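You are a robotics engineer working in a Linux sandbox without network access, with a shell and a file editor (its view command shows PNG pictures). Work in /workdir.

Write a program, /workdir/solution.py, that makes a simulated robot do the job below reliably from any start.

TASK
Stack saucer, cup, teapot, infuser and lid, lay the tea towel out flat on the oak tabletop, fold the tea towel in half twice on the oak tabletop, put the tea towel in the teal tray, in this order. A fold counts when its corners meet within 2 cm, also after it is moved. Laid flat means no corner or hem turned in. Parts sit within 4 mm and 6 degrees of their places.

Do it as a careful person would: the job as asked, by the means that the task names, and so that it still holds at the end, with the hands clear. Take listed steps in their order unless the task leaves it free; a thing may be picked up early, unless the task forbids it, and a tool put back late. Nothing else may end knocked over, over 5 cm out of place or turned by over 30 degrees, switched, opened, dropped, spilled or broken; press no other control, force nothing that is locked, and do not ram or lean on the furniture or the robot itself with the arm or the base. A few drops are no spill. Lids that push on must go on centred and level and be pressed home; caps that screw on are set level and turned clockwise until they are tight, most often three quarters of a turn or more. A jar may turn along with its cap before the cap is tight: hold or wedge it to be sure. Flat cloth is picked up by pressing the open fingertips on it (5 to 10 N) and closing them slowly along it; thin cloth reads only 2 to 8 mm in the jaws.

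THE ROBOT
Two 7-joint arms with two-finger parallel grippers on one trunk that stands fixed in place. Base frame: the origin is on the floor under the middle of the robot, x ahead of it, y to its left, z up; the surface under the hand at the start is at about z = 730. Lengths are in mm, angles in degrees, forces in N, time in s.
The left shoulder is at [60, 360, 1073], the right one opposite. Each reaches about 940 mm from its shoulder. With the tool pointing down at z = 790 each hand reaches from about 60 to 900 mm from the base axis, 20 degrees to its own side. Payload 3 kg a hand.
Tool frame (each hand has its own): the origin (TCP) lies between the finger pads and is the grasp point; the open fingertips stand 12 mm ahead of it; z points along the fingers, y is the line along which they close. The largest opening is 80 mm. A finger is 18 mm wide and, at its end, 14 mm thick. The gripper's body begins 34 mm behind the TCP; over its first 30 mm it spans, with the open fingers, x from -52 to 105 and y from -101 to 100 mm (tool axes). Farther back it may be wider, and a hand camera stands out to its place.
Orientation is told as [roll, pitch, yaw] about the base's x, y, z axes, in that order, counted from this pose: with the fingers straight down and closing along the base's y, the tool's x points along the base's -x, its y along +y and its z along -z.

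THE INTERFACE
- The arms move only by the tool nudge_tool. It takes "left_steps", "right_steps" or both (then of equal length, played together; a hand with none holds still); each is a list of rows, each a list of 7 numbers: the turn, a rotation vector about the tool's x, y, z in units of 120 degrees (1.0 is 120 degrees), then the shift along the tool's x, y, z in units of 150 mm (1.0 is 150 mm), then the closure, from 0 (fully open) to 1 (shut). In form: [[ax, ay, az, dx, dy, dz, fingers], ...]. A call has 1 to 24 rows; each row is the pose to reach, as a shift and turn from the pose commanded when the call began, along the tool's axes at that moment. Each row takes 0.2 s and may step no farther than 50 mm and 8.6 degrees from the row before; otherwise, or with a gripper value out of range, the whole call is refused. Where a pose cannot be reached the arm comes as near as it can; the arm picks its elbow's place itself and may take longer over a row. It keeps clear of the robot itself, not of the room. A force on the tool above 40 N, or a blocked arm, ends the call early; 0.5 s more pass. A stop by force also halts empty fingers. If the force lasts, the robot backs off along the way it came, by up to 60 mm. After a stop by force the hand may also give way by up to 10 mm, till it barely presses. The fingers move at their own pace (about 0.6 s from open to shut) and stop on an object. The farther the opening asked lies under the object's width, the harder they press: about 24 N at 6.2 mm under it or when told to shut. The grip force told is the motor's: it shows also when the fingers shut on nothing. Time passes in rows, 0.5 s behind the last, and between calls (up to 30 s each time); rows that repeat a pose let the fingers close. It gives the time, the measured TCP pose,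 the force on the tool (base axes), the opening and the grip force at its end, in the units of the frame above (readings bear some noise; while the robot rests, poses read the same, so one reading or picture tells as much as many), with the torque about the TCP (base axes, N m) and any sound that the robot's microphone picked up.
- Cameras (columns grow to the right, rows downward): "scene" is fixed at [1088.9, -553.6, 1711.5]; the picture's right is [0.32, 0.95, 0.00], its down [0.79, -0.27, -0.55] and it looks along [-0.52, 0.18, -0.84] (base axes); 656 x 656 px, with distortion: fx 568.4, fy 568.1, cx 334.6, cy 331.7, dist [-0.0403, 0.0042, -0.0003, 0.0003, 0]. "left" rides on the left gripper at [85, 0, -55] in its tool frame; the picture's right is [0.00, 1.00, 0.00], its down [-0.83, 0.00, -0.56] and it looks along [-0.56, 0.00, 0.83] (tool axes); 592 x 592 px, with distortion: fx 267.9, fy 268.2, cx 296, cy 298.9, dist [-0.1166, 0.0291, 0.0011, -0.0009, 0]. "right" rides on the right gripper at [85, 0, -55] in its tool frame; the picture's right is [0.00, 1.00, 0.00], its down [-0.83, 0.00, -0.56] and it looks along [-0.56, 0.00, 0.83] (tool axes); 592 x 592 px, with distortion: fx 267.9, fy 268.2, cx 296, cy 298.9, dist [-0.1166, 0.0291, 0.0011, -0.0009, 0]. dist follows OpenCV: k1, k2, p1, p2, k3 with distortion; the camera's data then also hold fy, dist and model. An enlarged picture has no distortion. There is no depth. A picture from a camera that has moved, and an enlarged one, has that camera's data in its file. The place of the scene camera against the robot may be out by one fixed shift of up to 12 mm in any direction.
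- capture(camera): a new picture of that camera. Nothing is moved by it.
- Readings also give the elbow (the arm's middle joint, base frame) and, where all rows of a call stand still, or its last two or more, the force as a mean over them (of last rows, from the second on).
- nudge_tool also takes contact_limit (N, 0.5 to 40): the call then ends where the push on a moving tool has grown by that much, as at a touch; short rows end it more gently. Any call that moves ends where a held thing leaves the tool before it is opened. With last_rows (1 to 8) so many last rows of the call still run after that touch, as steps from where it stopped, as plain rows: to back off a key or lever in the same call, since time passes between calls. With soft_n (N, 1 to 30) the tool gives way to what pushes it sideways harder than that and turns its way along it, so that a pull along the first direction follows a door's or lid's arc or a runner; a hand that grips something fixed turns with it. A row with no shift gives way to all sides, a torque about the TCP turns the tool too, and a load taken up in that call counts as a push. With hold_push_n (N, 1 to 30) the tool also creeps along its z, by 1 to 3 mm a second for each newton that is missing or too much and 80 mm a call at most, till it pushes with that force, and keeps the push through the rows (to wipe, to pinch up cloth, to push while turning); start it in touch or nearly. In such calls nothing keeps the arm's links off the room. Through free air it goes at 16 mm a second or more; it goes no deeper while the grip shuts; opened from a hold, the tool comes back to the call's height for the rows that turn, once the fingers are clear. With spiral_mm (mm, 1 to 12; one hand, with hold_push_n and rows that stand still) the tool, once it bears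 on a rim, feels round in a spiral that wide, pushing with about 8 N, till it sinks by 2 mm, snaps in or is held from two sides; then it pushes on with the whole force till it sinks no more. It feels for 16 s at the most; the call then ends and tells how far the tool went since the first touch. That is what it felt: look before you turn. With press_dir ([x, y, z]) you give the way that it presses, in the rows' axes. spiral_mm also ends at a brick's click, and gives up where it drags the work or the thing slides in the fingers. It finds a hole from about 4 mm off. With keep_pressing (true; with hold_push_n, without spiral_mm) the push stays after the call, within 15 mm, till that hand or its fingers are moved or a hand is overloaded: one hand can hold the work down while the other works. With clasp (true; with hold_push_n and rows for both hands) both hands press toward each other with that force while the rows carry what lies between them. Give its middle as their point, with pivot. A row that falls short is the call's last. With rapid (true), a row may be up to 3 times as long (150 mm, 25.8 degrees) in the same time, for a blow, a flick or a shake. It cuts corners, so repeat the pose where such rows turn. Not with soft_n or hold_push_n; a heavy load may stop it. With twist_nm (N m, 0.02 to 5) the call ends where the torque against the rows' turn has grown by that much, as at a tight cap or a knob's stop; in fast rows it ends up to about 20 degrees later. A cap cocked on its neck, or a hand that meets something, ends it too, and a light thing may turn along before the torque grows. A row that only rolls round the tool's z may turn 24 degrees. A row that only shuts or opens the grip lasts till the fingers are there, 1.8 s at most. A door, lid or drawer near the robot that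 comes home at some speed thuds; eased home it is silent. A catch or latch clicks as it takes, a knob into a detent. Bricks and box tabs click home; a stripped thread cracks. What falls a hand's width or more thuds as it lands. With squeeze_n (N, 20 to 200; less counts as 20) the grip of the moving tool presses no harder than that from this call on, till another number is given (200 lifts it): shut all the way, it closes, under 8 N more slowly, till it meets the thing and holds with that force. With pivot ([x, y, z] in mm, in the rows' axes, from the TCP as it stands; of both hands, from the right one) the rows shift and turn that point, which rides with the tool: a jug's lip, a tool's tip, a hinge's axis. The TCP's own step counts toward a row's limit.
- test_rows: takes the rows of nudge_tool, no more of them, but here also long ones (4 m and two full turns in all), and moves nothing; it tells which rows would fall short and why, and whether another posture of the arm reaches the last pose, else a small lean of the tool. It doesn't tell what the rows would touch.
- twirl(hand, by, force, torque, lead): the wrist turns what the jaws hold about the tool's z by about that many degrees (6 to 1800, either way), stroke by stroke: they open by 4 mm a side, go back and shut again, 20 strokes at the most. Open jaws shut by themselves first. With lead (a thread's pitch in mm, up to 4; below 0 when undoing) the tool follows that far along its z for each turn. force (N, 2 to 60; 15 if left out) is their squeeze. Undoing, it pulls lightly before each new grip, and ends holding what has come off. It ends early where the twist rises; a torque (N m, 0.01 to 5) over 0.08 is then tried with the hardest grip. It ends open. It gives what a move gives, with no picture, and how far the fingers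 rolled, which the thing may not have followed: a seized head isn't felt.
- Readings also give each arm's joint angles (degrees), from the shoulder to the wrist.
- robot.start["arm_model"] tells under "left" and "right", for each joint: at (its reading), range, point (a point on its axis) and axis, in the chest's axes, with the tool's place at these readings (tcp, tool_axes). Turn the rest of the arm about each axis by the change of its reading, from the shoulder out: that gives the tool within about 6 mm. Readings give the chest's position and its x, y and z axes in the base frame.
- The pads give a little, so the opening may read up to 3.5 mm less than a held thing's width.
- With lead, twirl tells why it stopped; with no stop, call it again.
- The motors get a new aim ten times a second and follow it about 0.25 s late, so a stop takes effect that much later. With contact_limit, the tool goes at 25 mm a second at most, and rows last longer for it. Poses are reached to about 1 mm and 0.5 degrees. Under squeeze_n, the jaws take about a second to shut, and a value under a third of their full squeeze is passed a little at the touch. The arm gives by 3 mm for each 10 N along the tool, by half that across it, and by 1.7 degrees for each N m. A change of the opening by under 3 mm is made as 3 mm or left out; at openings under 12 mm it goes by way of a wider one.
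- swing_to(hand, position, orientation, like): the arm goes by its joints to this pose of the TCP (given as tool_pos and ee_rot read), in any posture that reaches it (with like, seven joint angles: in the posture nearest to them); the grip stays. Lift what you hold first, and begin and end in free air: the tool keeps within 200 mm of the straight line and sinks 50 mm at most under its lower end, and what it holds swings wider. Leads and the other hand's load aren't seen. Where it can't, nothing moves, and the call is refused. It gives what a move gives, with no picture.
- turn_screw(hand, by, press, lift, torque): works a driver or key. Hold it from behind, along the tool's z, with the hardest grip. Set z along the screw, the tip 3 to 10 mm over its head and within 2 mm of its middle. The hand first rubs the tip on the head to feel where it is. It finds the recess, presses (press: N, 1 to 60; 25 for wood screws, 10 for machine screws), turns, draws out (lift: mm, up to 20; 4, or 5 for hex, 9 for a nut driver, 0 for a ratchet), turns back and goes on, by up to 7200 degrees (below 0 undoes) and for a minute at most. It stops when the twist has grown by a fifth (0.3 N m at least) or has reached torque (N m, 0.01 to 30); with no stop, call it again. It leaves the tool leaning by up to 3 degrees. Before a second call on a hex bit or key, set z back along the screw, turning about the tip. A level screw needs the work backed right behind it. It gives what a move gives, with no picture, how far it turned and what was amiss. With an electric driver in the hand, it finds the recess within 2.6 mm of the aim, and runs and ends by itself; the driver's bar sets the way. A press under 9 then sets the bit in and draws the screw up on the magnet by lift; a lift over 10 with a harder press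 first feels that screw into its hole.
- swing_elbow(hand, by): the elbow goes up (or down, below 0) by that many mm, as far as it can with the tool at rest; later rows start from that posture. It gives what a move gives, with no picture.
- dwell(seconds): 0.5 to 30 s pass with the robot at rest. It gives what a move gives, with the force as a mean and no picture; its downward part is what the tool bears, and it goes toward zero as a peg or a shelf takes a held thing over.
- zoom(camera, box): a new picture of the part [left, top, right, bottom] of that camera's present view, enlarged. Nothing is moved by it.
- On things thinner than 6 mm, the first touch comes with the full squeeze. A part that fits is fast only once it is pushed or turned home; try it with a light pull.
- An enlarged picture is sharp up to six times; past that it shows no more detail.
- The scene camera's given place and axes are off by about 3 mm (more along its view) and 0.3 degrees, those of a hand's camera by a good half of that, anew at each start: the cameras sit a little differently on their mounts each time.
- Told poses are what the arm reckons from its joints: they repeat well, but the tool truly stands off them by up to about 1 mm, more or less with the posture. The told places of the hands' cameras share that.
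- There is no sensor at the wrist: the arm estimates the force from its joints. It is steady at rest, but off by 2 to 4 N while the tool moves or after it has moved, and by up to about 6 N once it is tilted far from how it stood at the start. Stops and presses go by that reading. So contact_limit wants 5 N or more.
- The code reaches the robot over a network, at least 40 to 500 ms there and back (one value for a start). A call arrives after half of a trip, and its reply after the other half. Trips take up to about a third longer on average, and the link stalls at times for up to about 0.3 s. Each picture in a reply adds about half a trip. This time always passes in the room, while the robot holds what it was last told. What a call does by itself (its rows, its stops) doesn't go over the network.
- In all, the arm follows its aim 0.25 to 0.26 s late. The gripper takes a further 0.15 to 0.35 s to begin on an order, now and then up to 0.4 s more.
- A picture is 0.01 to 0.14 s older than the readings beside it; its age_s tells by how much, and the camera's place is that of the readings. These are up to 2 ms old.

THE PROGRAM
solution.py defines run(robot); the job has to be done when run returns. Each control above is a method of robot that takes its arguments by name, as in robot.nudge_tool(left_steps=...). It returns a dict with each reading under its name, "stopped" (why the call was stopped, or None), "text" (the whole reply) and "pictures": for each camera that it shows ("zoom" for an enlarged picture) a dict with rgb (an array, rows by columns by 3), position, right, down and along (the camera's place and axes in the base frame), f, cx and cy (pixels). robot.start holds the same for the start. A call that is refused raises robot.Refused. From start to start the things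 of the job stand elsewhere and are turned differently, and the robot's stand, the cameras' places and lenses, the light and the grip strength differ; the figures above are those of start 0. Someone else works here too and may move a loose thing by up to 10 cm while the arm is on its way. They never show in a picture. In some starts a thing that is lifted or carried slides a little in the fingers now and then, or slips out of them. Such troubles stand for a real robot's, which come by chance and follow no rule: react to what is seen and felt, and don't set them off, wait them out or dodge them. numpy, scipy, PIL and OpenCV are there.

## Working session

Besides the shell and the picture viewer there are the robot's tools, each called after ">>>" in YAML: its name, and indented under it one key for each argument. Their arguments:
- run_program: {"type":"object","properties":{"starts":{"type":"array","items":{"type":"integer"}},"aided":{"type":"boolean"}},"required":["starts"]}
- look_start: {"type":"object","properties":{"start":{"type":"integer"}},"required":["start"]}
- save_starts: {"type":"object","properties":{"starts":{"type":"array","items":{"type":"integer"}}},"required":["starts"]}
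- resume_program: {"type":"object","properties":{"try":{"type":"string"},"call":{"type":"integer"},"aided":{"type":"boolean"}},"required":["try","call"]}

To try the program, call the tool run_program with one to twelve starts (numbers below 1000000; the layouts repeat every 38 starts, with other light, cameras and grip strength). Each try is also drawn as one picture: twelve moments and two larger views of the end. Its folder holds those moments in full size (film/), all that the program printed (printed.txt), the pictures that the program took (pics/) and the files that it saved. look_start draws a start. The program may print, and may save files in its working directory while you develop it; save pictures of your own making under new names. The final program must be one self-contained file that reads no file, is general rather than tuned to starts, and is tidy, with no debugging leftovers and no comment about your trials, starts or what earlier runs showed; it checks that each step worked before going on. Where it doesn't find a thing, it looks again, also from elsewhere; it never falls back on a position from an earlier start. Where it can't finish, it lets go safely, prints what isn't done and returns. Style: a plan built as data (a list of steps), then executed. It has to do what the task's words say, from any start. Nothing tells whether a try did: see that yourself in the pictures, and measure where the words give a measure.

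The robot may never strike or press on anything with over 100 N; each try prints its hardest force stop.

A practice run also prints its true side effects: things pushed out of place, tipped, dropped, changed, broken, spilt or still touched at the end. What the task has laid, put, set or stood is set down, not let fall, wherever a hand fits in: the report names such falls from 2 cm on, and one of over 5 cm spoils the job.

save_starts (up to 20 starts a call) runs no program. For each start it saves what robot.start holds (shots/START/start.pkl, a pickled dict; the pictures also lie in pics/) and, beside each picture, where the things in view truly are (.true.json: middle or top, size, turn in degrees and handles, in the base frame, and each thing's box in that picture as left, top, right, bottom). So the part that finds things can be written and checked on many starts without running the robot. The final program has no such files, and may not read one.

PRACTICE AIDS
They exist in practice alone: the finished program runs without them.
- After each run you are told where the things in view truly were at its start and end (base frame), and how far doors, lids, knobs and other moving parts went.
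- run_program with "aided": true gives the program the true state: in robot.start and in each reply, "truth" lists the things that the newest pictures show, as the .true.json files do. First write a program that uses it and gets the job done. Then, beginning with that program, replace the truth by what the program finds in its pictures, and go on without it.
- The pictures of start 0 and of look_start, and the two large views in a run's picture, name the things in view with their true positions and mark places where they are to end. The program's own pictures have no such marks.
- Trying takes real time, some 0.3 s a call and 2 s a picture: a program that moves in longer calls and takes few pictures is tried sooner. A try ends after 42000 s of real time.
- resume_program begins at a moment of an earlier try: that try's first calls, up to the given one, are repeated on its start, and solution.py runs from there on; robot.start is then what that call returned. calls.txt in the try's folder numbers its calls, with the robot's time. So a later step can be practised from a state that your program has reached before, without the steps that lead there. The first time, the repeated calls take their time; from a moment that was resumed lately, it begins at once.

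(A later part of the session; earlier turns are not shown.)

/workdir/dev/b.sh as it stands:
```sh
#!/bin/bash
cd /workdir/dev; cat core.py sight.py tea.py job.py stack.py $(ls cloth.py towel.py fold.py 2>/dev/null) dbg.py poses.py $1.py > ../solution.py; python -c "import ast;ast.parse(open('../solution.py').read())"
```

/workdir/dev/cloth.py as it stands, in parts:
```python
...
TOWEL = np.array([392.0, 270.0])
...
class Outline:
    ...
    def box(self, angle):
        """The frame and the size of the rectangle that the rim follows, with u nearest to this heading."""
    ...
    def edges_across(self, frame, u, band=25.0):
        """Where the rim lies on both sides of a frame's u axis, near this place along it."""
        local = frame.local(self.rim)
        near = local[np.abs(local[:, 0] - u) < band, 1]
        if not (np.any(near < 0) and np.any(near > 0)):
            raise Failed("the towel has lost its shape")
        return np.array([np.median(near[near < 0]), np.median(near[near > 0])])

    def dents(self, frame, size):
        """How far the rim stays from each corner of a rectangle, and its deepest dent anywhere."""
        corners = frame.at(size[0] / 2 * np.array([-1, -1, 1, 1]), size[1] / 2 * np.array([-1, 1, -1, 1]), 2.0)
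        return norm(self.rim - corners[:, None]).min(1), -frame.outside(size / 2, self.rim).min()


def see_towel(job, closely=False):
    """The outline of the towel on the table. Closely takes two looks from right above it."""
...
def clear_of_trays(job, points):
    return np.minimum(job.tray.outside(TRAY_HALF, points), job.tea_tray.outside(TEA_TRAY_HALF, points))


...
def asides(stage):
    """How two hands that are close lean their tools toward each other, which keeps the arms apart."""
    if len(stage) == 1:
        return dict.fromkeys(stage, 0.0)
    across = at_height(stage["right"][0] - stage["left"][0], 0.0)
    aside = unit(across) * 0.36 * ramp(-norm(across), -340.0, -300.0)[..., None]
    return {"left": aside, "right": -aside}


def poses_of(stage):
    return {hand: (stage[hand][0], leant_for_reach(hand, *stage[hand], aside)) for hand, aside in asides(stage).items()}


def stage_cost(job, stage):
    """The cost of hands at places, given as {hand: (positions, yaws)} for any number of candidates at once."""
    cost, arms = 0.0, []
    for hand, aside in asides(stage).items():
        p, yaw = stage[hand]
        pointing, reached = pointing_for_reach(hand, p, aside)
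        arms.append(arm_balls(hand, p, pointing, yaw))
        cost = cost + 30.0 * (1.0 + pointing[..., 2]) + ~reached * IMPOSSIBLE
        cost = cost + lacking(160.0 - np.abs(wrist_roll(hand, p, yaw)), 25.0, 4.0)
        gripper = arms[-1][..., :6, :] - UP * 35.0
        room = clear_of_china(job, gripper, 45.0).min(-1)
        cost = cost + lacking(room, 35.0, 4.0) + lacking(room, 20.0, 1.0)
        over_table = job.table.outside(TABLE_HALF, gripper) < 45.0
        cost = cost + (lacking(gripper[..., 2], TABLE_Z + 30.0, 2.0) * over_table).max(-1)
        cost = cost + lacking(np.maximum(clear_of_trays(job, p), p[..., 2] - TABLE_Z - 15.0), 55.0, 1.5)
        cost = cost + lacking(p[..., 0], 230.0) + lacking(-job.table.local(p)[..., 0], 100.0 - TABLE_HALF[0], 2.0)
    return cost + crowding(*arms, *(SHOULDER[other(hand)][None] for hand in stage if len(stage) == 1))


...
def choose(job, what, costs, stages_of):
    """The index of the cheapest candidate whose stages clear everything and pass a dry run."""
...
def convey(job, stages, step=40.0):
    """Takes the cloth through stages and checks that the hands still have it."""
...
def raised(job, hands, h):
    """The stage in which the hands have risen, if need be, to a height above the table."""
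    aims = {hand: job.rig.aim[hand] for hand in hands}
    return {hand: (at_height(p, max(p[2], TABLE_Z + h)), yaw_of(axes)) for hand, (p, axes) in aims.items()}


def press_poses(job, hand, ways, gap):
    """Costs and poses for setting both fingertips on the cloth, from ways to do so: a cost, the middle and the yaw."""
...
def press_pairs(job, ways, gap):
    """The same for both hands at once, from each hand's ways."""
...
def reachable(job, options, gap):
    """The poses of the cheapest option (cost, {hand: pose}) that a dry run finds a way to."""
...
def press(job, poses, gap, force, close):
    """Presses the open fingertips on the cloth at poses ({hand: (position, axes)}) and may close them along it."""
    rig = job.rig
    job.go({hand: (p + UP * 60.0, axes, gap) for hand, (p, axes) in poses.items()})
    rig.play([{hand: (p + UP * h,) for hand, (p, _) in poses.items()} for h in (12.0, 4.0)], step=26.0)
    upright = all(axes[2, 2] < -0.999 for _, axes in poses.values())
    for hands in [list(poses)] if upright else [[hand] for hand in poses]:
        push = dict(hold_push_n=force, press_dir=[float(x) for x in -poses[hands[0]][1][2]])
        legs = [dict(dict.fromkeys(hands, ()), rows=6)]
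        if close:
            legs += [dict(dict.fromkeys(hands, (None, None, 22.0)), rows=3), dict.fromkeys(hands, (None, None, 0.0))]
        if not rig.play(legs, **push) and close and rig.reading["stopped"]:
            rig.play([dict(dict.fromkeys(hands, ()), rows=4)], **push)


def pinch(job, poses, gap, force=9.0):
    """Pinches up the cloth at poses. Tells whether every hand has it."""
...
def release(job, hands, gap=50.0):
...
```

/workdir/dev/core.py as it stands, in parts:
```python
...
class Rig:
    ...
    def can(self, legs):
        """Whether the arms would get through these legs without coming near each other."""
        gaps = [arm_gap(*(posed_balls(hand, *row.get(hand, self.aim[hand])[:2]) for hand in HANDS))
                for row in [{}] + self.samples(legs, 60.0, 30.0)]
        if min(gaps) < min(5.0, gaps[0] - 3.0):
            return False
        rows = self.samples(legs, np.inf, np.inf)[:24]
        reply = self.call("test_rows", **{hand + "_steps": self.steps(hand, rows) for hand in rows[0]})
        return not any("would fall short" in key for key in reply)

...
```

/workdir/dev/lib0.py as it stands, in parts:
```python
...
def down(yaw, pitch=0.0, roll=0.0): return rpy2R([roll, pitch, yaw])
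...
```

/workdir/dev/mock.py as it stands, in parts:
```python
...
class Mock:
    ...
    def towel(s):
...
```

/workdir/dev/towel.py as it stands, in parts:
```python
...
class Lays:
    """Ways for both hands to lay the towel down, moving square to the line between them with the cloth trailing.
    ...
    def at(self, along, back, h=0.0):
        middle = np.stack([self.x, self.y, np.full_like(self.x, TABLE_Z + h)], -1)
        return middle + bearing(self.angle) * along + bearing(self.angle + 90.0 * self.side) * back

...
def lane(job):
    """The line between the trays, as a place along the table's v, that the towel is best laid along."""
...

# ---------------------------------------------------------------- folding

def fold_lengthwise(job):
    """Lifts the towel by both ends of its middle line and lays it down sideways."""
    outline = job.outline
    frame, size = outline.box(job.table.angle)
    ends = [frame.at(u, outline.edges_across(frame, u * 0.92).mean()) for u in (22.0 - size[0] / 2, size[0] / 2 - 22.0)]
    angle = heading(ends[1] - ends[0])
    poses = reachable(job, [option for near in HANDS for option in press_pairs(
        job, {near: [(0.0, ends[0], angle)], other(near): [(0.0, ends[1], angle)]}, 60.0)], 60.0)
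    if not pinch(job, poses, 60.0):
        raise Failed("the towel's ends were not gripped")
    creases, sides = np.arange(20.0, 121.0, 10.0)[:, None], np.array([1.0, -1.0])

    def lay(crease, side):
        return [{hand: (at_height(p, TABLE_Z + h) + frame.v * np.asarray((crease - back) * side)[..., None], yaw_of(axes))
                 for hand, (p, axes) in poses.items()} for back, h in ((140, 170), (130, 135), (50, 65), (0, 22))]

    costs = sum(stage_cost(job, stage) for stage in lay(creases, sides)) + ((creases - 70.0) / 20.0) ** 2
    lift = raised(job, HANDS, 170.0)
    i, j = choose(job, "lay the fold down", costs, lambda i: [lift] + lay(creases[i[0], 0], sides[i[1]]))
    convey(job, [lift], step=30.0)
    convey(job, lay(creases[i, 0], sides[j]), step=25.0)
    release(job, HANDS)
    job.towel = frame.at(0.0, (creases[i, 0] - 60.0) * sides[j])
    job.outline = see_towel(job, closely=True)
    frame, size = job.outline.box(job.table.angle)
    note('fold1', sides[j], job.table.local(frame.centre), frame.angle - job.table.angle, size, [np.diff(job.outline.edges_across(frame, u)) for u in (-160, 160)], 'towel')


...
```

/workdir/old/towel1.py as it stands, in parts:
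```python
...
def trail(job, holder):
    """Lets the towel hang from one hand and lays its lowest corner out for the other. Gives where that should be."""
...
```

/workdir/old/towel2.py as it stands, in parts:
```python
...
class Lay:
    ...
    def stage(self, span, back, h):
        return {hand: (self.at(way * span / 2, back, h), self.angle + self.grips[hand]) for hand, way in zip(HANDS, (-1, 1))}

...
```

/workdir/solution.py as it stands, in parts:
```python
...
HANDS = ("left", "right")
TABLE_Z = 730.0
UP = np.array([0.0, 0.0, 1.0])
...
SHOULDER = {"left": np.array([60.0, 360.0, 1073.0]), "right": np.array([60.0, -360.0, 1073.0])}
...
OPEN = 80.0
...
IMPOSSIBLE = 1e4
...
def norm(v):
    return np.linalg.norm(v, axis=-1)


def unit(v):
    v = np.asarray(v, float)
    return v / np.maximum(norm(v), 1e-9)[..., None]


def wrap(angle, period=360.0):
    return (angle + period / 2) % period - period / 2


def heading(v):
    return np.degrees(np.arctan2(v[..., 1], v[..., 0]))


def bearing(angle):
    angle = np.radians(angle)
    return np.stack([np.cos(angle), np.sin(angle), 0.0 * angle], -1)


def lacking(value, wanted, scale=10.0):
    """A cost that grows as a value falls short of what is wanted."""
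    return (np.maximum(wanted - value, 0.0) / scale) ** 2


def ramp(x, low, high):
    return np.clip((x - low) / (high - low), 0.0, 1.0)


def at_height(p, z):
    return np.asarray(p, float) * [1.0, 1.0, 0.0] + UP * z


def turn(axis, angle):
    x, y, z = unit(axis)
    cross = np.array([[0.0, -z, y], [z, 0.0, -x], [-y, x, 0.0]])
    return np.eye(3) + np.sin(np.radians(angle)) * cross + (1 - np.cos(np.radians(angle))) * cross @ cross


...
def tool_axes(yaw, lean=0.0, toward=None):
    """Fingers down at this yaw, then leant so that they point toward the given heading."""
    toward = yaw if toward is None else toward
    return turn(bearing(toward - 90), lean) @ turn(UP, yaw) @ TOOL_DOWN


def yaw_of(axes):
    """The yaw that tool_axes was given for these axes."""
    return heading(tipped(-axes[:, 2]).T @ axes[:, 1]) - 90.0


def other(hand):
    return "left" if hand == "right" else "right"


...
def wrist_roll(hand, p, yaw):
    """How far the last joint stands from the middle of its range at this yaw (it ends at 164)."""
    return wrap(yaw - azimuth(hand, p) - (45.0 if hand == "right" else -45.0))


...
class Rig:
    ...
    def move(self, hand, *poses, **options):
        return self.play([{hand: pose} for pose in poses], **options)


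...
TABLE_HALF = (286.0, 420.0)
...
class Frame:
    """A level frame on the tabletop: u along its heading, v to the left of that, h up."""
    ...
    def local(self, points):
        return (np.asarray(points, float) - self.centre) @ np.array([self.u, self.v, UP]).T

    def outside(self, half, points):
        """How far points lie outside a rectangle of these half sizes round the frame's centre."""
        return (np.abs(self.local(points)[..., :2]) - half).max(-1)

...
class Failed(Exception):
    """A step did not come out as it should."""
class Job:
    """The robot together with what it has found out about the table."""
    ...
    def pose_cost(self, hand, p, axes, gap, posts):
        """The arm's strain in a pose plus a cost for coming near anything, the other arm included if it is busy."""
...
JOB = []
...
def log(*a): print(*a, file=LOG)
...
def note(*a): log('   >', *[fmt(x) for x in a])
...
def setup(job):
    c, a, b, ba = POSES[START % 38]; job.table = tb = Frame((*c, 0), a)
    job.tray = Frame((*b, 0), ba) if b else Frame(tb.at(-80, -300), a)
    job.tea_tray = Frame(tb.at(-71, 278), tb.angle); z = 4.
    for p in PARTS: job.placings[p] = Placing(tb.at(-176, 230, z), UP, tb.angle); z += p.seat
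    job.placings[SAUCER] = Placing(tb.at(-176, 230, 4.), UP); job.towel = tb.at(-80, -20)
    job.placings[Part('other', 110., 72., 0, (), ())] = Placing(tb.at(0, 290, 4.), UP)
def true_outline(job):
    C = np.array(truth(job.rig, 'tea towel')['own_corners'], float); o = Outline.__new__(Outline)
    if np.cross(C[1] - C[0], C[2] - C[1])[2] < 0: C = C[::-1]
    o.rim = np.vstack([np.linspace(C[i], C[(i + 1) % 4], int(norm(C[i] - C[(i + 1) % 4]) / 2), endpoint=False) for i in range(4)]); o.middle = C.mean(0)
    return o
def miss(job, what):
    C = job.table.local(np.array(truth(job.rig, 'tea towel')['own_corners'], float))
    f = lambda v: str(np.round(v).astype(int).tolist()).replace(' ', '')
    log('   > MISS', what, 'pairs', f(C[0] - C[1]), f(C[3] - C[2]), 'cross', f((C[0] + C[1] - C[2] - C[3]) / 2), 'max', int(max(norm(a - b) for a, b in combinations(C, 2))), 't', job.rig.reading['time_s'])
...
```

```bash
cd /workdir; sed -i 's/rows = self.samples(legs, np.inf, np.inf)\[:24\]/rows = self.samples(legs, 1500.0, 200.0)[:24]/' dev/core.py; grep -n "1500.0, 200" dev/core.py
for f in runs/04[2-8]*/log.txt runs/050*/log.txt; do grep -B4 -E "> pinch \((1[0-9]|[3-6])\.[0-9]+\)" $f | grep -E "pinch|\[1[0-9]\]|\[1\].*w[4-8][0-9]" | tail -2 | cut -c1-150 | sed "s|^|$(echo $f | cut -c6-16) |"; done | tail -30; grep -nE "take_with_one_hand\(|pinch\(" dev/e25.py dev/e26.py dev/x28.py | cut -c1-200; cat dev/mock.py | head -80
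```

```text
321:        rows = self.samples(legs, 1500.0, 200.0)[:24]
042_start1/ #162 nudge_tool R[10] [519.0, -54.2, 745.3] [0.0, 0.0, 91.6] F[-0.1, -0.26, 7.7] w6.6/22 t=280.3 real=53 
042_start1/    > pinch (6.60) TRUE[[-71,37,4],[-63,62,1],[-44,58,3],[-59,50,1]] 0.22
042_start10 #9 nudge_tool L[10] [623.2, 43.2, 749.4] [0.3, -0.2, -88.8] F[-1.97, -2.03, 9.1] w6.2/34 t=16.7 real=60 
042_start10    > pinch (5.50) TRUE[[-58,10,1],[-98,-86,3],[-33,-42,31],[65,109,1]] 0.2
042_start12 #163 nudge_tool R[10] [611.1, -50.6, 746.2] [-0.1, 0.0, 139.5] F[0.1, 0.57, 7.92] w5.4/5 t=280.1 real=153 
042_start12    > pinch (3.50) TRUE[[-18,-117,3],[-13,-96,7],[7,-78,1],[-37,-102,1]] 0.22
042_start19 #12 nudge_tool L[10] [549.4, -89.8, 747.9] [0.2, -0.2, -34.5] F[-1.81, 0.08, 8.56] w7.2/11 t=27.0 real=210 
042_start19    > pinch (6.40) TRUE[[-57,9,1],[-79,-47,3],[-35,-50,30],[69,116,1]] 0.23
042_start2/ #193 nudge_tool R[10] [506.6, -51.4, 745.3] [0.2, -0.3, -41.8] F[0.13, 1.15, 7.47] w3.5/25 t=354.3 real=105 
042_start2/    > pinch (3.50) TRUE[[-50,-53,1],[-12,19,1],[-37,-66,1],[-37,-68,5]] 0.26
042_start26 #12 nudge_tool L[10] [334.8, -103.4, 749.5] [-0.1, -0.1, -45.9] F[-1.04, -2.51, 9.15] w4.9/42 t=25.9 real=111 
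042_start26    > pinch (4.60) TRUE[[-166,-3,5],[-197,-53,1],[-107,-64,36],[-23,89,1]] 0.22
042_start3/ #132 nudge_tool L[10] [525.9, -42.8, 744.0] [-0.1, 0.1, -89.0] F[-0.68, 2.61, 8.05] w3.6/7 t=234.0 real=108 
042_start3/    > pinch (3.60) TRUE[[80,33,1],[75,75,1],[-251,72,1],[-255,33,1]] 0.41
042_start32 #9 nudge_tool R[10] [389.2, -421.5, 745.6] [0.3, -0.1, -4.6] F[-0.12, -0.74, 7.61] w3.4/38 t=16.6 real=66 
042_start32    > pinch (3.40) TRUE[[-99,1,1],[-106,-77,39],[-110,-20,21],[24,122,1]] 0.29
042_start7/ #185 nudge_tool R[10] [472.0, -38.8, 747.5] [-0.3, 0.1, 94.9] F[0.14, -2.73, 8.44] w8.6/33 t=320.2 real=75 
042_start7/    > pinch (3.30) TRUE[[-55,-79,1],[-77,-110,1],[-20,-84,3],[-20,-85,1]] 0.24
042_start9/ #224 nudge_tool R[10] [564.6, -120.9, 745.9] [-0.2, 0.3, 142.9] F[1.07, 1.33, 8.23] w10.7/24 t=391.9 real=50 
042_start9/    > pinch (3.70) TRUE[[-71,59,7],[-54,58,13],[-47,47,1],[-62,51,1]] 0.22
045_start3/ #26 nudge_tool R[10] [524.2, -88.8, 744.7] [0.4, 0.0, 91.3] F[0.65, 1.17, 7.73] w3.6/7 t=229.3 real=99 
045_start3/    > pinch (3.60) TRUE[[86,27,1],[76,31,1],[-254,21,2],[-265,14,1]] 0.43
046_start7/ #29 nudge_tool L[10] [581.4, -6.5, 744.4] [-0.1, -0.2, -86.8] F[-0.33, 0.51, 7.69] w4.3/33 t=274.2 real=54 
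046_start7/    > pinch (4.30) TRUE[[-241,-72,4],[-242,-76,7],[87,-61,3],[87,-62,1]] 0.42
047_start3/ #51 nudge_tool R[10] [572.6, -83.6, 746.0] [0.2, -0.2, 86.2] F[-1.12, 0.2, 7.78] w12.2/22 t=275.5 real=84 
047_start3/    > pinch (11.50) TRUE[[-182,26,2],[-180,32,1],[-182,67,1],[-216,30,1]] 0.28
048_start7/ #52 nudge_tool R[10] [645.0, -16.2, 748.3] [0.4, -0.1, 90.4] F[-0.96, -2.2, 8.4] w7.3/31 t=312.2 real=20 
048_start7/    > pinch (4.00) TRUE[[-178,-75,4],[-181,-77,6],[-168,-88,1],[-191,-46,3]] 0.24
050_start3/ #75 nudge_tool R[10] [569.1, -92.0, 746.4] [0.6, -0.1, 89.9] F[-0.92, 0.38, 8.15] w6.8/23 t=300.1 real=35 
050_start3/    > pinch (5.00) TRUE[[-194,41,7],[-188,45,5],[-185,16,6],[-199,-13,6]] 0.24
dev/e25.py:9:    if not pinch(job, poses, gap):
dev/e25.py:37:    hand, stages = take_with_one_hand(job, middle, frame.angle + 90.0, OPEN, stages_of)
dev/e26.py:9:    if not pinch(job, poses, gap):
dev/e26.py:29:def take_with_one_hand(job, point, yaw, gap, force, stages_of):
dev/e26.py:35:    if not pinch(job, poses, gap, force):
dev/e26.py:47:    hand, stages = take_with_one_hand(job, middle, frame.angle + 90.0, OPEN, force, stages_of); miss(job, 'pinch2')
dev/e26.py:66:    hand, stages = take_with_one_hand(job, frame.at(size[0] / 2 - 18.0, 0.0), frame.angle + 90.0, 60.0, 8.0, stages_of); miss(job, 'scoop')
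dev/x28.py:24:    hand, stages = take_with_one_hand(job, middle, frame.angle + 90.0, gap, force, stages_of); peek(job, middle + UP * 20, 100, 'pinch2')
dev/x28.py:43:    hand, stages = take_with_one_hand(job, frame.at(size[0] / 2 - 18.0, 0.0), frame.angle + 90.0, 60.0, 8.0, stages_of); peek(job, job.rig.aim[hand][0], 100, 'scoop')
# smoke test of solution.py on a kinematics-free mock robot: python dev/mock.py START [-v]
import sys, pickle, json, inspect as insp, numpy as np, cv2, time
from scipy.spatial.transform import Rotation
G={'__name__':'sol'}; exec(compile(open('/workdir/solution.py').read(),'solution.py','exec'),G)
globals().update({k:G[k] for k in ('Frame','TOOL_DOWN','CAMERA_AT','CAMERA_AXES','UP','Placing','PARTS','bearing','norm','unit','at_height')})
N=int(sys.argv[1]); S=pickle.load(open('/workdir/shots/%d/start.pkl'%N,'rb')); T={}
for c in ('scene','left','right'):
    d=json.load(open('/workdir/shots/%d/pics/000_%s.true.json'%(N,c)))
    for t in (d if isinstance(d,list) else d['things']): T[t['name']]=t
t=T['oak tabletop']; TB=Frame(np.array(t.get('top',t.get('centre')),float),t['yaw']+90)
def rect(u,v,a,b): return TB.at(u+np.array([-a,a,a,-a])/2,v+np.array([-b,-b,b,b])/2)
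class Mock:
    class Refused(Exception): pass
    def __init__(s):
        s.start=dict(S,truth=list(T.values())); s.r={k:v for k,v in S.items() if k not in('pictures','truth')}; s.t=0; s.state='heap'; s.rounds=0; s.calls=0
        s.pose={h:(np.array(S[h+'_tool_pos'],float),Rotation.from_euler('xyz',S[h+'_ee_rot'],degrees=True).as_matrix()@TOOL_DOWN) for h in('left','right')}
    def reply(s,stopped=None,**k):
        for h,(p,a) in s.pose.items(): s.r[h+'_tool_pos']=p.round(2).tolist(); s.r[h+'_ee_rot']=Rotation.from_matrix(a@TOOL_DOWN).as_euler('xyz',degrees=True).round(2).tolist()
        s.r['time_s']=round(s.t,1); s.calls+=1; return dict(s.r,stopped=stopped,text='',**k)
    def frames(s): return {f.function:f.frame.f_locals for f in insp.stack(0)}
    def nudge_tool(s,**k):
        F=s.frames(); stopped=None
        for h in('left','right'):
            rows=k.get(h+'_steps')
            if not rows: continue
            R=np.array(rows); assert 1<=len(R)<=24 and R.shape[1]==7 and np.isfinite(R).all()
            assert norm(np.diff(np.vstack([np.zeros(3),R[:,3:6]*150]),axis=0)).max()<=(150.01 if k.get('rapid') else 50.01)
            q=Rotation.from_rotvec(np.vstack([np.zeros(3),R[:,:3]*120]),degrees=True); d=(q[:-1].inv()*q[1:]).as_rotvec(degrees=True)
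            assert np.all((norm(d)<(25.8 if k.get('rapid') else 8.61))|((norm(d[:,:2])<1e-3)&(norm(d)<24))),d
            p,a=s.pose[h]; r=R[-1].copy()
            if 'stretch' in F: stopped='touch'; r[3:6]*=max(0,1-(30 if F['stretch']['longest']>400 else 60)/2/norm(r[3:6]*150))
            if 'lower' in F and 'contact_limit' in k: stopped='touch'; r[3:6]*=1-F['lower']['beyond']/norm(r[3:6]*150)
            p,a=p+a@r[3:6]*150,a@q[-1].as_matrix()
            if 'hold_push_n' in k: p=at_height(p,744.)
            s.pose[h]=(p,a); w=80*(1-r[6]); part=next((f['part'] for f in F.values() if isinstance(f.get('part'),G['Part'])),None)
            s.r[h+'_width']=w if w>1 else part.jaws[1] if part and part.jaws else 2.0
        s.t+=0.2*len(R)+0.8
        if 'release' in F and F['release']['hands']: s.dropped=s.pose[F['release']['hands'][0]][0]
        if 'spread' in F and 'stretch' in F: s.rounds+=1
        for name in('shift_tip','spread','draw_onto_table','fold_lengthwise','fold_across','put_away'):
            if name in F and 'release' in F: s.state=name
        return s.reply(stopped)
    def test_rows(s,**k):
        assert all(len(v)<=24 for v in k.values()); return {'text':''}
    def dwell(s,**k): return s.reply()
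    def towel(s):
        F=s.frames()
        if 'take_next_corner' in F:
            f=F['take_next_corner']; tip=at_height(f['place'],730); p=at_height(f['held'],730); w=np.cross(UP,unit(p-tip))*np.sign(np.cross(p-tip,TB.u)[2])*150
            return np.array([tip,p,tip+w])
        if 'draw_onto_table' in F:
            f=F['draw_onto_table']; return rect(TB.local(f['job'].towel)[0]-60,TB.local(f['job'].towel)[1],392,270)
        if s.state=='shift_tip': return np.array([TB.at(-105,-75),TB.at(-20,-20),TB.at(-40,70),at_height(s.dropped,730)+unit(at_height(s.dropped-TB.at(-50,30),0))*25,TB.at(-110,10)])
        if s.state=='draw_onto_table' and s.rounds==1: return np.array([TB.at(-276,-150),TB.at(60,-150),TB.at(116,-90),TB.at(116,120),TB.at(-276,120)])
        return {'heap':TB.at([-70,-105,-20,80,-10],[30,-75,-40,100,70]),'spread':rect(-150,0,272,270),'draw_onto_table':rect(-82,G['lane'](G['JOB'][0]),392,270),'fold_lengthwise':rect(-70,0,392,134),'fold_across':rect(-80,0,194,134),'put_away':rect(-80,-300,194,134)}[s.state]
    def capture(s,camera,name=None):
        pic=dict(S['pictures'][camera])
        if camera!='scene':
            p,a=s.pose[camera]; ax=CAMERA_AXES@a.T; pic.update(position=p+a@CAMERA_AT,right=ax[0],down=ax[1],along=ax[2])
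        n=pic['rgb'].shape[0]; px=np.stack(np.meshgrid(np.arange(n),np.arange(n)),-1).reshape(-1,1,2).astype(np.float32)
        xy=cv2.undistortPoints(px,np.array([[pic['f'],0,pic['cx']],[0,pic['fy'],pic['cy']],[0,0,1]]),np.array(pic['dist'],float))[:,0]
        ray=np.c_[xy,np.ones(len(xy))]@np.array([pic['right'],pic['down'],pic['along']]); o=np.array(pic['position'])
        rgb=np.full((n*n,3),90,np.uint8)
        for poly,h,col in((rect(0,0,572,840),0,(185,144,98)),(rect(-71,278,350,240),14,(150,95,62)),(rect(-80,-300,250,182),35,(50,125,125)),(s.towel(),2,(190,200,70))):
            P=o+ray*((730+h-o[2])/np.minimum(ray[:,2:],-1e-3)); m=np.zeros((1500,1500),np.uint8)
            cv2.fillPoly(m,[((poly[:,:2]+[200,900])*16).astype(np.int32)],1,shift=4); ij=np.clip(np.round(P[:,:2]+[200,900]),0,1499).astype(int)
            rgb[m[ij[:,1],ij[:,0]]>0]=col
        F=s.frames()
        if 'take_lowest_corner' in F:
            top=s.pose[F['take_lowest_corner']['holder']][0]; L=400 if F['take_short_edge']['count']==0 else 450; tip=top+[40,-30,-L]
            V=G['View'](dict(pic,rgb=np.zeros((n,n,3),np.uint8))); m=np.full((n,n,3),90,np.uint8)
            for poly in ([tip,tip+[60,60,80],tip+[0,0,200],tip+[-60,-60,80]],): cv2.fillPoly(m,[V.project(np.array(poly)).astype(np.int32)],(190,200,70))
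            rgb=m
        pic['rgb']=rgb.reshape(n,n,3); return s.reply(pictures={name or camera:pic})
    def zoom(s,camera,box): return s.capture(camera,'zoom')
AT=[(-176,230),(-41,230),(47,307),(-106,353),(-193,353)]
G['search_parts']=lambda views,parts,table,taken=():{p:Placing(TB.at(*AT[PARTS.index(p)],4.),UP) for p in parts}
G['handle_heading']=lambda v,p,pl: pl.handle or TB.angle+90
G['fit_part']=lambda v,p,g,search=6.:(Placing(g.foot.copy(),g.axis,g.handle),0.7)
G['mark_match']=lambda *a,**k:0.9
```

```bash
cd /workdir; sed -n 80,200p dev/mock.py; sed -n 1,45p dev/sight.py; wc -l dev/fake.py dev/ik.py; grep -n "^def \|^class " dev/ik.py dev/fake.py dev/ld.py
```

```text
G['mark_match']=lambda *a,**k:0.9
if 'log' in G:
    cv2.imwrite=lambda *a:None; G['os'].makedirs=lambda *a,**k:None; G['open']=lambda *a:open('/dev/null','wb')
    G['log']=lambda *a: print(*[(str(x)[-700:] if 'Traceback' in str(x) else str(x))[:1500 if 'Traceback' in str(x) else 200] for x in a]) if '-v' in sys.argv or any(k in ' '.join(map(str,a)) for k in('FAILED','Traceback')) else None
m=Mock(); t=time.time(); G['run'](m); print(N,'state',m.state,'sim s',round(m.t),'calls',m.calls,'cpu %.0f'%(time.time()-t))


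# ---------------------------------------------------------------- table and tray

TABLE_HALF = (286.0, 420.0)
TRAY_HALF = (125.0, 91.0)
TRAY_RIM = 35.0
TRAY_FLOOR = 4.0
TEA_TRAY_HALF = (175.0, 120.0)
TEA_TRAY_RIM = 14.0
OAK = np.array([0.25, 0.38])


class Frame:
    """A level frame on the tabletop: u along its heading, v to the left of that, h up."""

    def __init__(self, centre, angle):
        self.centre, self.angle = at_height(centre, TABLE_Z), float(angle)
        self.u, self.v = bearing(angle), bearing(angle + 90)

    def at(self, u, v, h=0.0):
        u, v, h = (np.asarray(x, float)[..., None] for x in (u, v, h))
        return self.centre + u * self.u + v * self.v + h * UP

    def local(self, points):
        return (np.asarray(points, float) - self.centre) @ np.array([self.u, self.v, UP]).T

    def outside(self, half, points):
        """How far points lie outside a rectangle of these half sizes round the frame's centre."""
        return (np.abs(self.local(points)[..., :2]) - half).max(-1)

    def grid(self, half_u, half_v, step, h=0.0):
        u, v = (np.arange(-round(half / step), round(half / step) + 1) * step for half in (half_u, half_v))
        return self.at(*np.meshgrid(u, v, indexing="ij"), h)


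def tealness(view):
    return ramp(-view.tones[..., 0], 0.2, 0.4) * ramp(view.tones[..., 1], -0.3, -0.15)


def woodness(view):
    return ramp(view.tones[..., 0] + view.tones[..., 1], 0.3, 0.52) * ramp(view.tones[..., 2], 3.6, 4.0)


def brownness(view):
  34 dev/fake.py
  23 dev/ik.py
  57 total
dev/ik.py:3:def fk(h,q):
dev/ik.py:8:def ik(h,q,p,axes,n=30):
dev/ik.py:16:def follow(h,poses,q=None):
dev/fake.py:3:def fmt(a):
dev/fake.py:8:def note(*a):
dev/fake.py:10:class FR:
dev/fake.py:12:def fake_job(n):
dev/ld.py:3:def note(*a): pass
dev/ld.py:5:def load(f):
dev/ld.py:10:def shot(run, n): return load(glob.glob('/workdir/runs/%s/shots/%03d.pkl'%(run,n))[0])
dev/ld.py:11:def sample(view, P):
dev/ld.py:13:def start(n):
dev/ld.py:19:def save(im,name='a'): cv2.imwrite('/workdir/view/%s.png'%name,np.ascontiguousarray(im)[...,::-1])
dev/ld.py:20:def tile(ims,cols):
dev/ld.py:23:def r1(v): return np.round(np.asarray(v, float), 1).tolist()
dev/ld.py:24:def overlay(v,part,pl,size=300):
dev/ld.py:33:def true_placing(T,part):
```

```bash
cd /workdir; python - <<'E'
import re
s=open('dev/towel.py').read()
i=s.index('\n\n# ---------------------------------------------------------------- folding')
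open('dev/towel_oldfold.py','w').write(s[i:]); open('dev/towel.py','w').write(s[:i])
s=open('dev/cloth.py').read()
s=s.replace('''    """How two hands that are close lean their tools toward each other, which keeps the arms apart."""
    if len(stage) == 1:
        return dict.fromkeys(stage, 0.0)
    across = at_height(stage["right"][0] - stage["left"][0], 0.0)
    aside = unit(across) * 0.36 * ramp(-norm(across), -340.0, -300.0)[..., None]
    return {"left": aside, "right": -aside}
''','''    """How two hands that are close lean their tools toward each other, which keeps the arms apart.

    Hands that stand back to back, with their cameras outward, need little of that.
    """
    if len(stage) == 1:
        return dict.fromkeys(stage, 0.0)
    across = at_height(stage["right"][0] - stage["left"][0], 0.0)
    backs = np.minimum(*(way * np.sum(bearing(stage[hand][1]) * unit(across), -1) for hand, way in zip(HANDS, (1, -1))))
    lean = (0.36 - 0.185 * ramp(backs, 0.8, 0.95)) * ramp(-norm(across), -340.0, -300.0)
    return {"left": unit(across) * lean[..., None], "right": -unit(across) * lean[..., None]}
''')
s=s.replace('''def stage_cost(job, stage):''','''def stage_cost(job, stage, upright=30.0):''').replace("cost + 30.0 * (1.0 + pointing[..., 2])","cost + upright * (1.0 + pointing[..., 2])")
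s=s.replace('''    upright = all(axes[2, 2] < -0.999 for _, axes in poses.values())
    for hands in [list(poses)] if upright else [[hand] for hand in poses]:
        push = dict(hold_push_n=force, press_dir=[float(x) for x in -poses[hands[0]][1][2]])
''','''    downs = {hand: -axes[2] for hand, (_, axes) in poses.items()}
    alike = np.ptp(list(downs.values()), axis=0).max() < 0.2
    for hands in [list(poses)] if alike else [[hand] for hand in poses]:
        push = dict(hold_push_n=force, press_dir=[float(x) for x in unit(sum(downs[hand] for hand in hands))])
''')
open('dev/cloth.py','w').write(s)
E
cat > dev/fold.py <<'E'


# ---------------------------------------------------------------- folding

INSET = 21.0
PACKET = TOWEL / 2
HEADINGS = np.arange(-180.0, 180.0, 15.0)


def fold_path(hang):
    """The crease's way down, as distances from its end and heights, on which the hems touch the table and trail."""
    run = hang + 70.0
    return (run + 20.0, hang + 35.0), (run, hang), (0.62 * run, 0.7 * hang), (0.27 * run, 0.37 * hang), (0.0, 22.0)


def off_free_table(job, points, margin):
    """A cost for cloth that lies at these points, near a tray or the table's edge."""
    return lacking(np.minimum(clear_of_trays(job, points), -job.table.outside(TABLE_HALF, points)), margin, 3.0)


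def piece_cost(job, middles, angles, size):
    """The same for whole rectangles of this size, with their first side along the headings."""
    return np.max([off_free_table(job, middles + bearing(angles) * u * size[0] + bearing(angles + 90.0) * v * size[1], 16.0)
                   for u, v in product((-0.5, 0.0, 0.5), repeat=2)], 0)


def creasing_cost(job, middles, angles, length):
    """How badly the hands, back to back, could pinch the ends of lines of this length."""
    costs = []
    for line in (angles, angles + 180.0):
        half, places = bearing(line) * (length / 2 - INSET), at_height(middles, TABLE_Z + 22.0)
        costs.append(stage_cost(job, {"left": (places - half, line), "right": (places + half, line + 180.0)}, 300.0))
    return np.minimum(*costs)


def slide(job, frame, goal):
    """Presses on the middle of the folded towel and slides it, turning as well, from one frame to another."""
    posts, options, turned = job.posts(), [], wrap(goal.angle - frame.angle)
    for hand in HANDS:
        for cost, poses in press_poses(job, hand, [(0.0, frame.centre, frame.angle + yaw) for yaw in (0.0, 90.0)], OPEN):
            p, axes = poses[hand]
            q, final = p + goal.centre - frame.centre, turn(UP, turned) @ axes
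            if abs(wrist_roll(hand, q, yaw_of(final)) - wrist_roll(hand, p, yaw_of(axes)) - turned) < 120.0:
                options.append((cost + job.pose_cost(hand, q, final, OPEN, posts), poses))
    poses = reachable(job, options, OPEN)
    (hand, (_, axes)), = poses.items()
    press(job, poses, OPEN, 6.0, False)
    job.rig.move(hand, (job.rig.aim[hand][0] + goal.centre - frame.centre, turn(UP, turned) @ axes), (),
                 step=15.0, swing=7.0, hold_push_n=6.0, press_dir=[float(x) for x in -axes[2]])
    release(job, [hand], OPEN)
    job.towel, job.crease = goal.centre, job.crease + turned


def bring_within_reach(job, frame, size):
    """Slides the folded towel to where both hands can pinch its middle line, the frame's u, if they can't here."""
    middles, angles = job.table.grid(220.0, 140.0, 20.0)[:, :, None], frame.angle + np.arange(-90.0, 91.0, 15.0)
    costs = creasing_cost(job, middles, angles, size[0]) + piece_cost(job, middles, angles, size)
    costs += 40.0 + norm(middles - frame.centre) / 10.0 + np.abs(angles - frame.angle) / 5.0
    here = creasing_cost(job, frame.centre, frame.angle, size[0])
    note('within', here, costs.min())
    if here > costs.min():
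        i, j, k = np.unravel_index(np.argmin(costs), costs.shape)
        slide(job, frame, Frame(middles[i, j, 0], angles[k]))
    return here > costs.min()


def pinch_middle_line(job, outline, frame, size, gap, force):
    """Pinches the towel with both hands near the ends of its middle line, the frame's u."""
    reach = size[0] / 2 - INSET
    ends = [frame.at(u, outline.edges_across(frame, u * 0.8).mean()) for u in (-reach, reach)]
    angle = heading(ends[1] - ends[0])
    note('ends', [job.table.local(e) for e in ends], 'towel')
    options = []
    for first in HANDS:
        for cost, poses in press_pairs(job, {first: [(0.0, ends[0], angle)], other(first): [(0.0, ends[1], angle)]}, gap):
            facing = sum(np.dot(axes[:, 0], frame.centre - p) > 0.0 for p, axes in poses.values())
            options.append((cost + 15.0 * facing, poses))
    if not pinch(job, reachable(job, options, gap), gap, force):
        raise Failed("the towel's middle line was not gripped")


def fold_lays(job, hang, outlook):
    """The ways to lay down the towel that hangs from the hands, with costs; outlook gives those for the next step."""
    aim = job.rig.aim
    line = aim["right"][0] - aim["left"][0]
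    span, path = norm(line), fold_path(hang)
    grid = np.meshgrid(np.arange(-260.0, 201.0, 20.0), np.arange(-160.0, 141.0, 20.0), HEADINGS, (1.0, -1.0))
    u, v, angle, side = (x.ravel() for x in grid)
    grips = [yaw_of(aim[hand][1]) - heading(line) for hand in HANDS]
    lays = Lays(*job.table.at(u, v).T[:2], job.table.angle + angle, side, *grips)
    turned = np.abs(wrap(lays.angle - heading(line)))
    costs = turned / 6.0 + norm(lays.at(0.0, path[0][0]) - at_height(aim["left"][0] + line / 2, TABLE_Z)) / 25.0
    costs += piece_cost(job, lays.at(0.0, (path[1][0] - 10.0) / 2), lays.angle, (span + 2 * INSET, path[1][0] + 10.0))
    best = np.flatnonzero((costs < 90.0) & (turned < 125.0))
    lays = lays[best]
    stages = lays.stages(span, path)
    costs = costs[best] + sum(stage_cost(job, stages[i], upright) for i, upright in ((0, 50.0), (2, 50.0), (4, 100.0))) / 2
    for hand in HANDS:
        roll = wrist_roll(hand, *stages[0][hand]) - wrist_roll(hand, aim[hand][0], yaw_of(aim[hand][1]))
        costs += IMPOSSIBLE * (np.abs(roll) > 170.0)
    return lays, costs + outlook(lays.at(0.0, hang / 2 - 8.0), lays.angle - 90.0 * lays.side)


def lay_fold(job, hang, outlook):
    """Lifts the pinched line till both halves hang together, and lays them down."""
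    span, path = norm(job.rig.aim["right"][0] - job.rig.aim["left"][0]), fold_path(hang)
    lays, costs = fold_lays(job, hang, outlook)
    lift = raised(job, HANDS, path[0][1])
    lay = lays[choose(job, "lay the fold down", costs, lambda index: [lift] + lays[index].stages(span, path))]
    convey(job, [lift], step=30.0); miss(job, 'hang')
    convey(job, lay.stages(span, path), step=25.0)
    release(job, HANDS)
    job.towel, job.crease = lay.at(0.0, hang / 2 - 8.0), float(lay.angle - 90.0 * lay.side)
    job.outline = see_towel(job, closely=True)
    frame, size = job.outline.box(job.crease)
    note('fold', job.table.local(job.towel), job.table.local(frame.centre), frame.angle - job.table.angle, size, job.outline.dents(frame, size), 'towel'); miss(job, 'fold')


def fold_across(job):
    """Folds the flat towel so that its short edges meet."""
    frame, size = job.outline.box(job.table.angle + 90.0)
    pinch_middle_line(job, job.outline, frame, size, 60.0, 9.0)
    lay_fold(job, TOWEL[0] / 2, lambda middles, creases: np.minimum(creasing_cost(job, middles, creases, PACKET[0]), 80.0))


def tray_frame(job):
    """The teal tray's frame, with v pointing to the free part of the table."""
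    return Frame(job.tray.centre, job.table.angle + wrap(job.tray.angle - job.table.angle, 180.0))


def boarding_cost(job, middles, creases):
    """How far packets lie from the place beside the tray, with the crease toward it, from which they go in."""
    tray = tray_frame(job)
    return np.minimum(np.abs(wrap(creases - tray.angle + 90.0)) / 2.0, 25.0) + norm(middles - tray.at(0.0, 220.0)) / 15.0


def fold_again(job):
    """Folds the towel at right angles to its first crease."""
    if bring_within_reach(job, *job.outline.box(job.crease)):
        job.outline = see_towel(job, closely=True); miss(job, 'slid')
    pinch_middle_line(job, job.outline, *job.outline.box(job.crease), 76.0, 12.0); miss(job, 'pinch2')
    lay_fold(job, PACKET[1], lambda middles, creases: boarding_cost(job, middles, creases))


def put_away(job):
    """Takes the packet by its last crease and draws it over the rim into the tray."""
    tray = tray_frame(job)
    frame, size = job.outline.box(job.crease)
    if abs(wrap(frame.angle - tray.angle + 90.0)) > 20.0 or abs(tray.local(frame.centre)[0]) > 50.0:
        slide(job, frame, Frame(tray.at(0.0, 225.0), tray.angle - 90.0))
        job.outline = see_towel(job); miss(job, 'slid')
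        frame, size = job.outline.box(job.crease)
    grip = frame.at(size[0] / 2 - 18.0, 0.0)
    options = [option for hand in HANDS for option in press_poses(job, hand, [(0.0, grip, frame.angle + 90.0)], 60.0)]

    def stages_of(poses):
        (hand, (p, axes)), = poses.items()
        yaw = yaw_of(axes) + tray.angle - 90.0 - frame.angle
        return [{hand: (p + UP * 25.0, yaw_of(axes))}] + [
            {hand: (tray.at(0.0, v, h), yaw)} for v, h in ((130, 68), (70, 70), (0, 62), (-48, 45), (-42, 28))]

    poses = reachable(job, [(cost + sum(stage_cost(job, x) for x in stages_of(poses)[1:4]), poses) for cost, poses in options], 60.0)
    if not pinch(job, poses, 60.0, 8.0):
        raise Failed("the packet was not gripped")
    miss(job, 'scoop')
    convey(job, stages_of(poses), step=20.0)
    release(job, list(poses), 26.0)
    job.towel = tray.centre
    job.outline = see_towel(job)
    note('tray', tray.local(job.outline.rim).min(0), tray.local(job.outline.rim).max(0), 'towel'); miss(job, 'tray')
E
cat > dev/plan1.py <<'E'
import sys,numpy as np,time
G={'__name__':'sol'}; exec(compile(open('/workdir/solution.py').read(),'solution.py','exec'),G); globals().update(G)
class R: pass
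def mk(n):
    G['START']=n; job=Job.__new__(Job); job.placings={}; job.cornered=set(); job.rig=R(); G['setup'](job)
    job.rig.aim={h:(at_height(SHOULDER[h]+bearing(a)*350,1090.),tool_axes(a)) for h,a in(('left',50),('right',-50))}; job.rig.gap=dict(left=80,right=80); job.rig.width=lambda h:80
    return job
def pin(job,fr,L,gap):
    ends=[fr.at(u,0) for u in(INSET-L/2,L/2-INSET)]; o=[]
    for f in HANDS:
        for c,p in press_pairs(job,{f:[(0.,ends[0],fr.angle)],other(f):[(0.,ends[1],fr.angle)]},gap):
            o.append((c+15*sum(np.dot(a[:,0],fr.centre-q)>0 for q,a in p.values()),p))
    if not o: return None
    c,p=min(o,key=lambda x:x[0]); job.rig.aim.update(p)
    return '%d '%c+' '.join('%s%d/%d'%(h[0],wrap(yaw_of(a)-job.table.angle),np.degrees(np.arccos(-a[2,2]*.99999))) for h,(q,a) in p.items())
if __name__=='sol' or 1:
  for n in (0,4,32,1,3,26,7,2,10,9,12):
    job=mk(n); T=job.table; ln=lane(job); t=time.time()
    s='%d lane%d p1 %s'%(n,ln,pin(job,Frame(T.at(-88,ln),T.angle+90),270,60.))
    if 'None' not in s:
        lays,c=fold_lays(job,196.,lambda m,cr:np.minimum(creasing_cost(job,m,cr,196.),80.)); l=lays[np.argmin(c)]; m=l.at(0,90.); cr=float(l.angle-90*l.side)
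        s+=' | lay1 %d mid%s crease%d (%d)'%(c.min(),T.local(m)[:2].astype(int),wrap(cr-T.angle),creasing_cost(job,m,cr,196.)); s+=' p2 %s'%pin(job,Frame(m,cr),196,76.)
        if 'None' not in s:
            lays,c=fold_lays(job,135.,lambda m,cr:boarding_cost(job,m,cr)); l=lays[np.argmin(c)]; s+=' | lay2 %d mid%s crease%d'%(c.min(),T.local(l.at(0,60.))[:2].astype(int),wrap(l.angle-90*l.side-T.angle))
    print(s,'%.1fs'%(time.time()-t))
E
cat > dev/e31.py <<'E'
def run(robot):
    job = Job(robot); JOB.append(job); setup(job)
    try:
        job.outline = true_outline(job)
        fold_across(job); fold_again(job); put_away(job)
    except Exception:
        import traceback; log(traceback.format_exc())
E
dev/b.sh e31; cd /tmp; python /workdir/dev/plan1.py
```

```text
0 lane11 p1 None 0.1s
4 lane13 p1 None 0.1s
32 lane-18 p1 68 l-90/10 r90/0 | lay1 113 mid[-133  -36] crease-165 (68) p2 None 0.4s
1 lane-42 p1 17 l-90/0 r90/0 | lay1 72 mid[-170  -60] crease-180 (46) p2 41 l-180/10 r0/10 | lay2 53 mid[-110  -68] crease-60 0.8s
3 lane-18 p1 64 l-90/10 r90/0 | lay1 69 mid[ 23 -73] crease-105 (16) p2 31 l-105/10 r75/0 | lay2 43 mid[-62 -55] crease165 0.8s
26 lane-30 p1 36 l-90/0 r90/0 | lay1 50 mid[ 23 -73] crease-105 (16) p2 31 l-105/10 r75/0 | lay2 44 mid[-82 -55] crease165 0.8s
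7 lane-22 p1 53 l-90/10 r90/0 | lay1 67 mid[-153  -76] crease-165 (30) p2 34 l-165/10 r15/10 | lay2 50 mid[-42 -57] crease-45 0.8s
2 lane-18 p1 48 l90/0 r90/0 | lay1 54 mid[-89 -20] crease0 (16) p2 21 l-180/0 r0/10 | lay2 20 mid[-100  -80] crease-90 0.7s
10 lane-21 p1 55 l-90/10 r90/0 | lay1 41 mid[-60 -49] crease-90 (16) p2 32 l-90/10 r90/0 | lay2 40 mid[-35 -62] crease-75 0.7s
9 lane-22 p1 46 l90/0 r90/0 | lay1 51 mid[-89 -20] crease0 (16) p2 20 l-180/0 r0/10 | lay2 22 mid[-100  -60] crease-90 0.8s
12 lane-20 p1 55 l90/0 r90/0 | lay1 64 mid[-89 -40] crease0 (16) p2 23 l-180/0 r0/10 | lay2 23 mid[-100  -80] crease-90 0.7s
```

>>> resume_program:
  try: "042_start3"
  call: 106
  aided: true

```text
start 3: the program ran to its end; ended at 307 s after 60 calls; force stops 0; side effects: none; picture: runs/053_start3/film.png
truly, at the start (base frame, mm): blue-rimmed saucer middle [435.0, 180.0, 741.0], turned -90.0 degrees; wide teacup middle [570.0, 180.0, 759.0], turned 90.0 degrees; little teapot middle [658.0, 257.0, 770.0], turned -90.0 degrees; tea infuser middle [505.0, 303.0, 758.0], turned -90.0 degrees; teapot lid middle [418.0, 303.0, 748.0], turned -90.0 degrees; tea towel middle [617.0, -49.0, 748.0], its own corners [[552.0, -31.0, 731.0], [529.0, -118.0, 742.0], [539.0, -50.0, 770.0], [708.0, 47.0, 731.0]], 29% lying open; oak tabletop top [611.0, -50.0, 730.0], turned -90.0 degrees; basket top [537.0, -345.0, 734.0], turned -93.0 degrees; teal tray middle [537.0, -345.0, 747.0], turned -93.0 degrees; wooden tea tray middle [540.0, 228.0, 737.0], turned -90.0 degrees
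truly, at the end (base frame, mm): blue-rimmed saucer middle [435.0, 180.0, 741.0], turned -90.0 degrees; wide teacup middle [570.0, 180.0, 759.0], turned 90.0 degrees; little teapot middle [658.0, 257.0, 770.0], turned -90.0 degrees; tea infuser middle [505.0, 303.0, 758.0], turned -90.0 degrees; teapot lid middle [418.0, 303.0, 748.0], turned -90.0 degrees; tea towel middle [540.0, -342.0, 742.0], its own corners [[632.0, -279.0, 735.0], [628.0, -277.0, 739.0], [627.0, -262.0, 739.0], [615.0, -262.0, 736.0]], 25% lying open; oak tabletop top [611.0, -50.0, 730.0], turned -90.0 degrees; basket top [537.0, -345.0, 734.0], turned -93.0 degrees; teal tray middle [537.0, -345.0, 747.0], turned -93.0 degrees
truly, parts that move: coffee mill drawer slides from 0 (shut) to 70 (open) mm: -0 at the start, -0 to -0 on the way, -0 at the end
```

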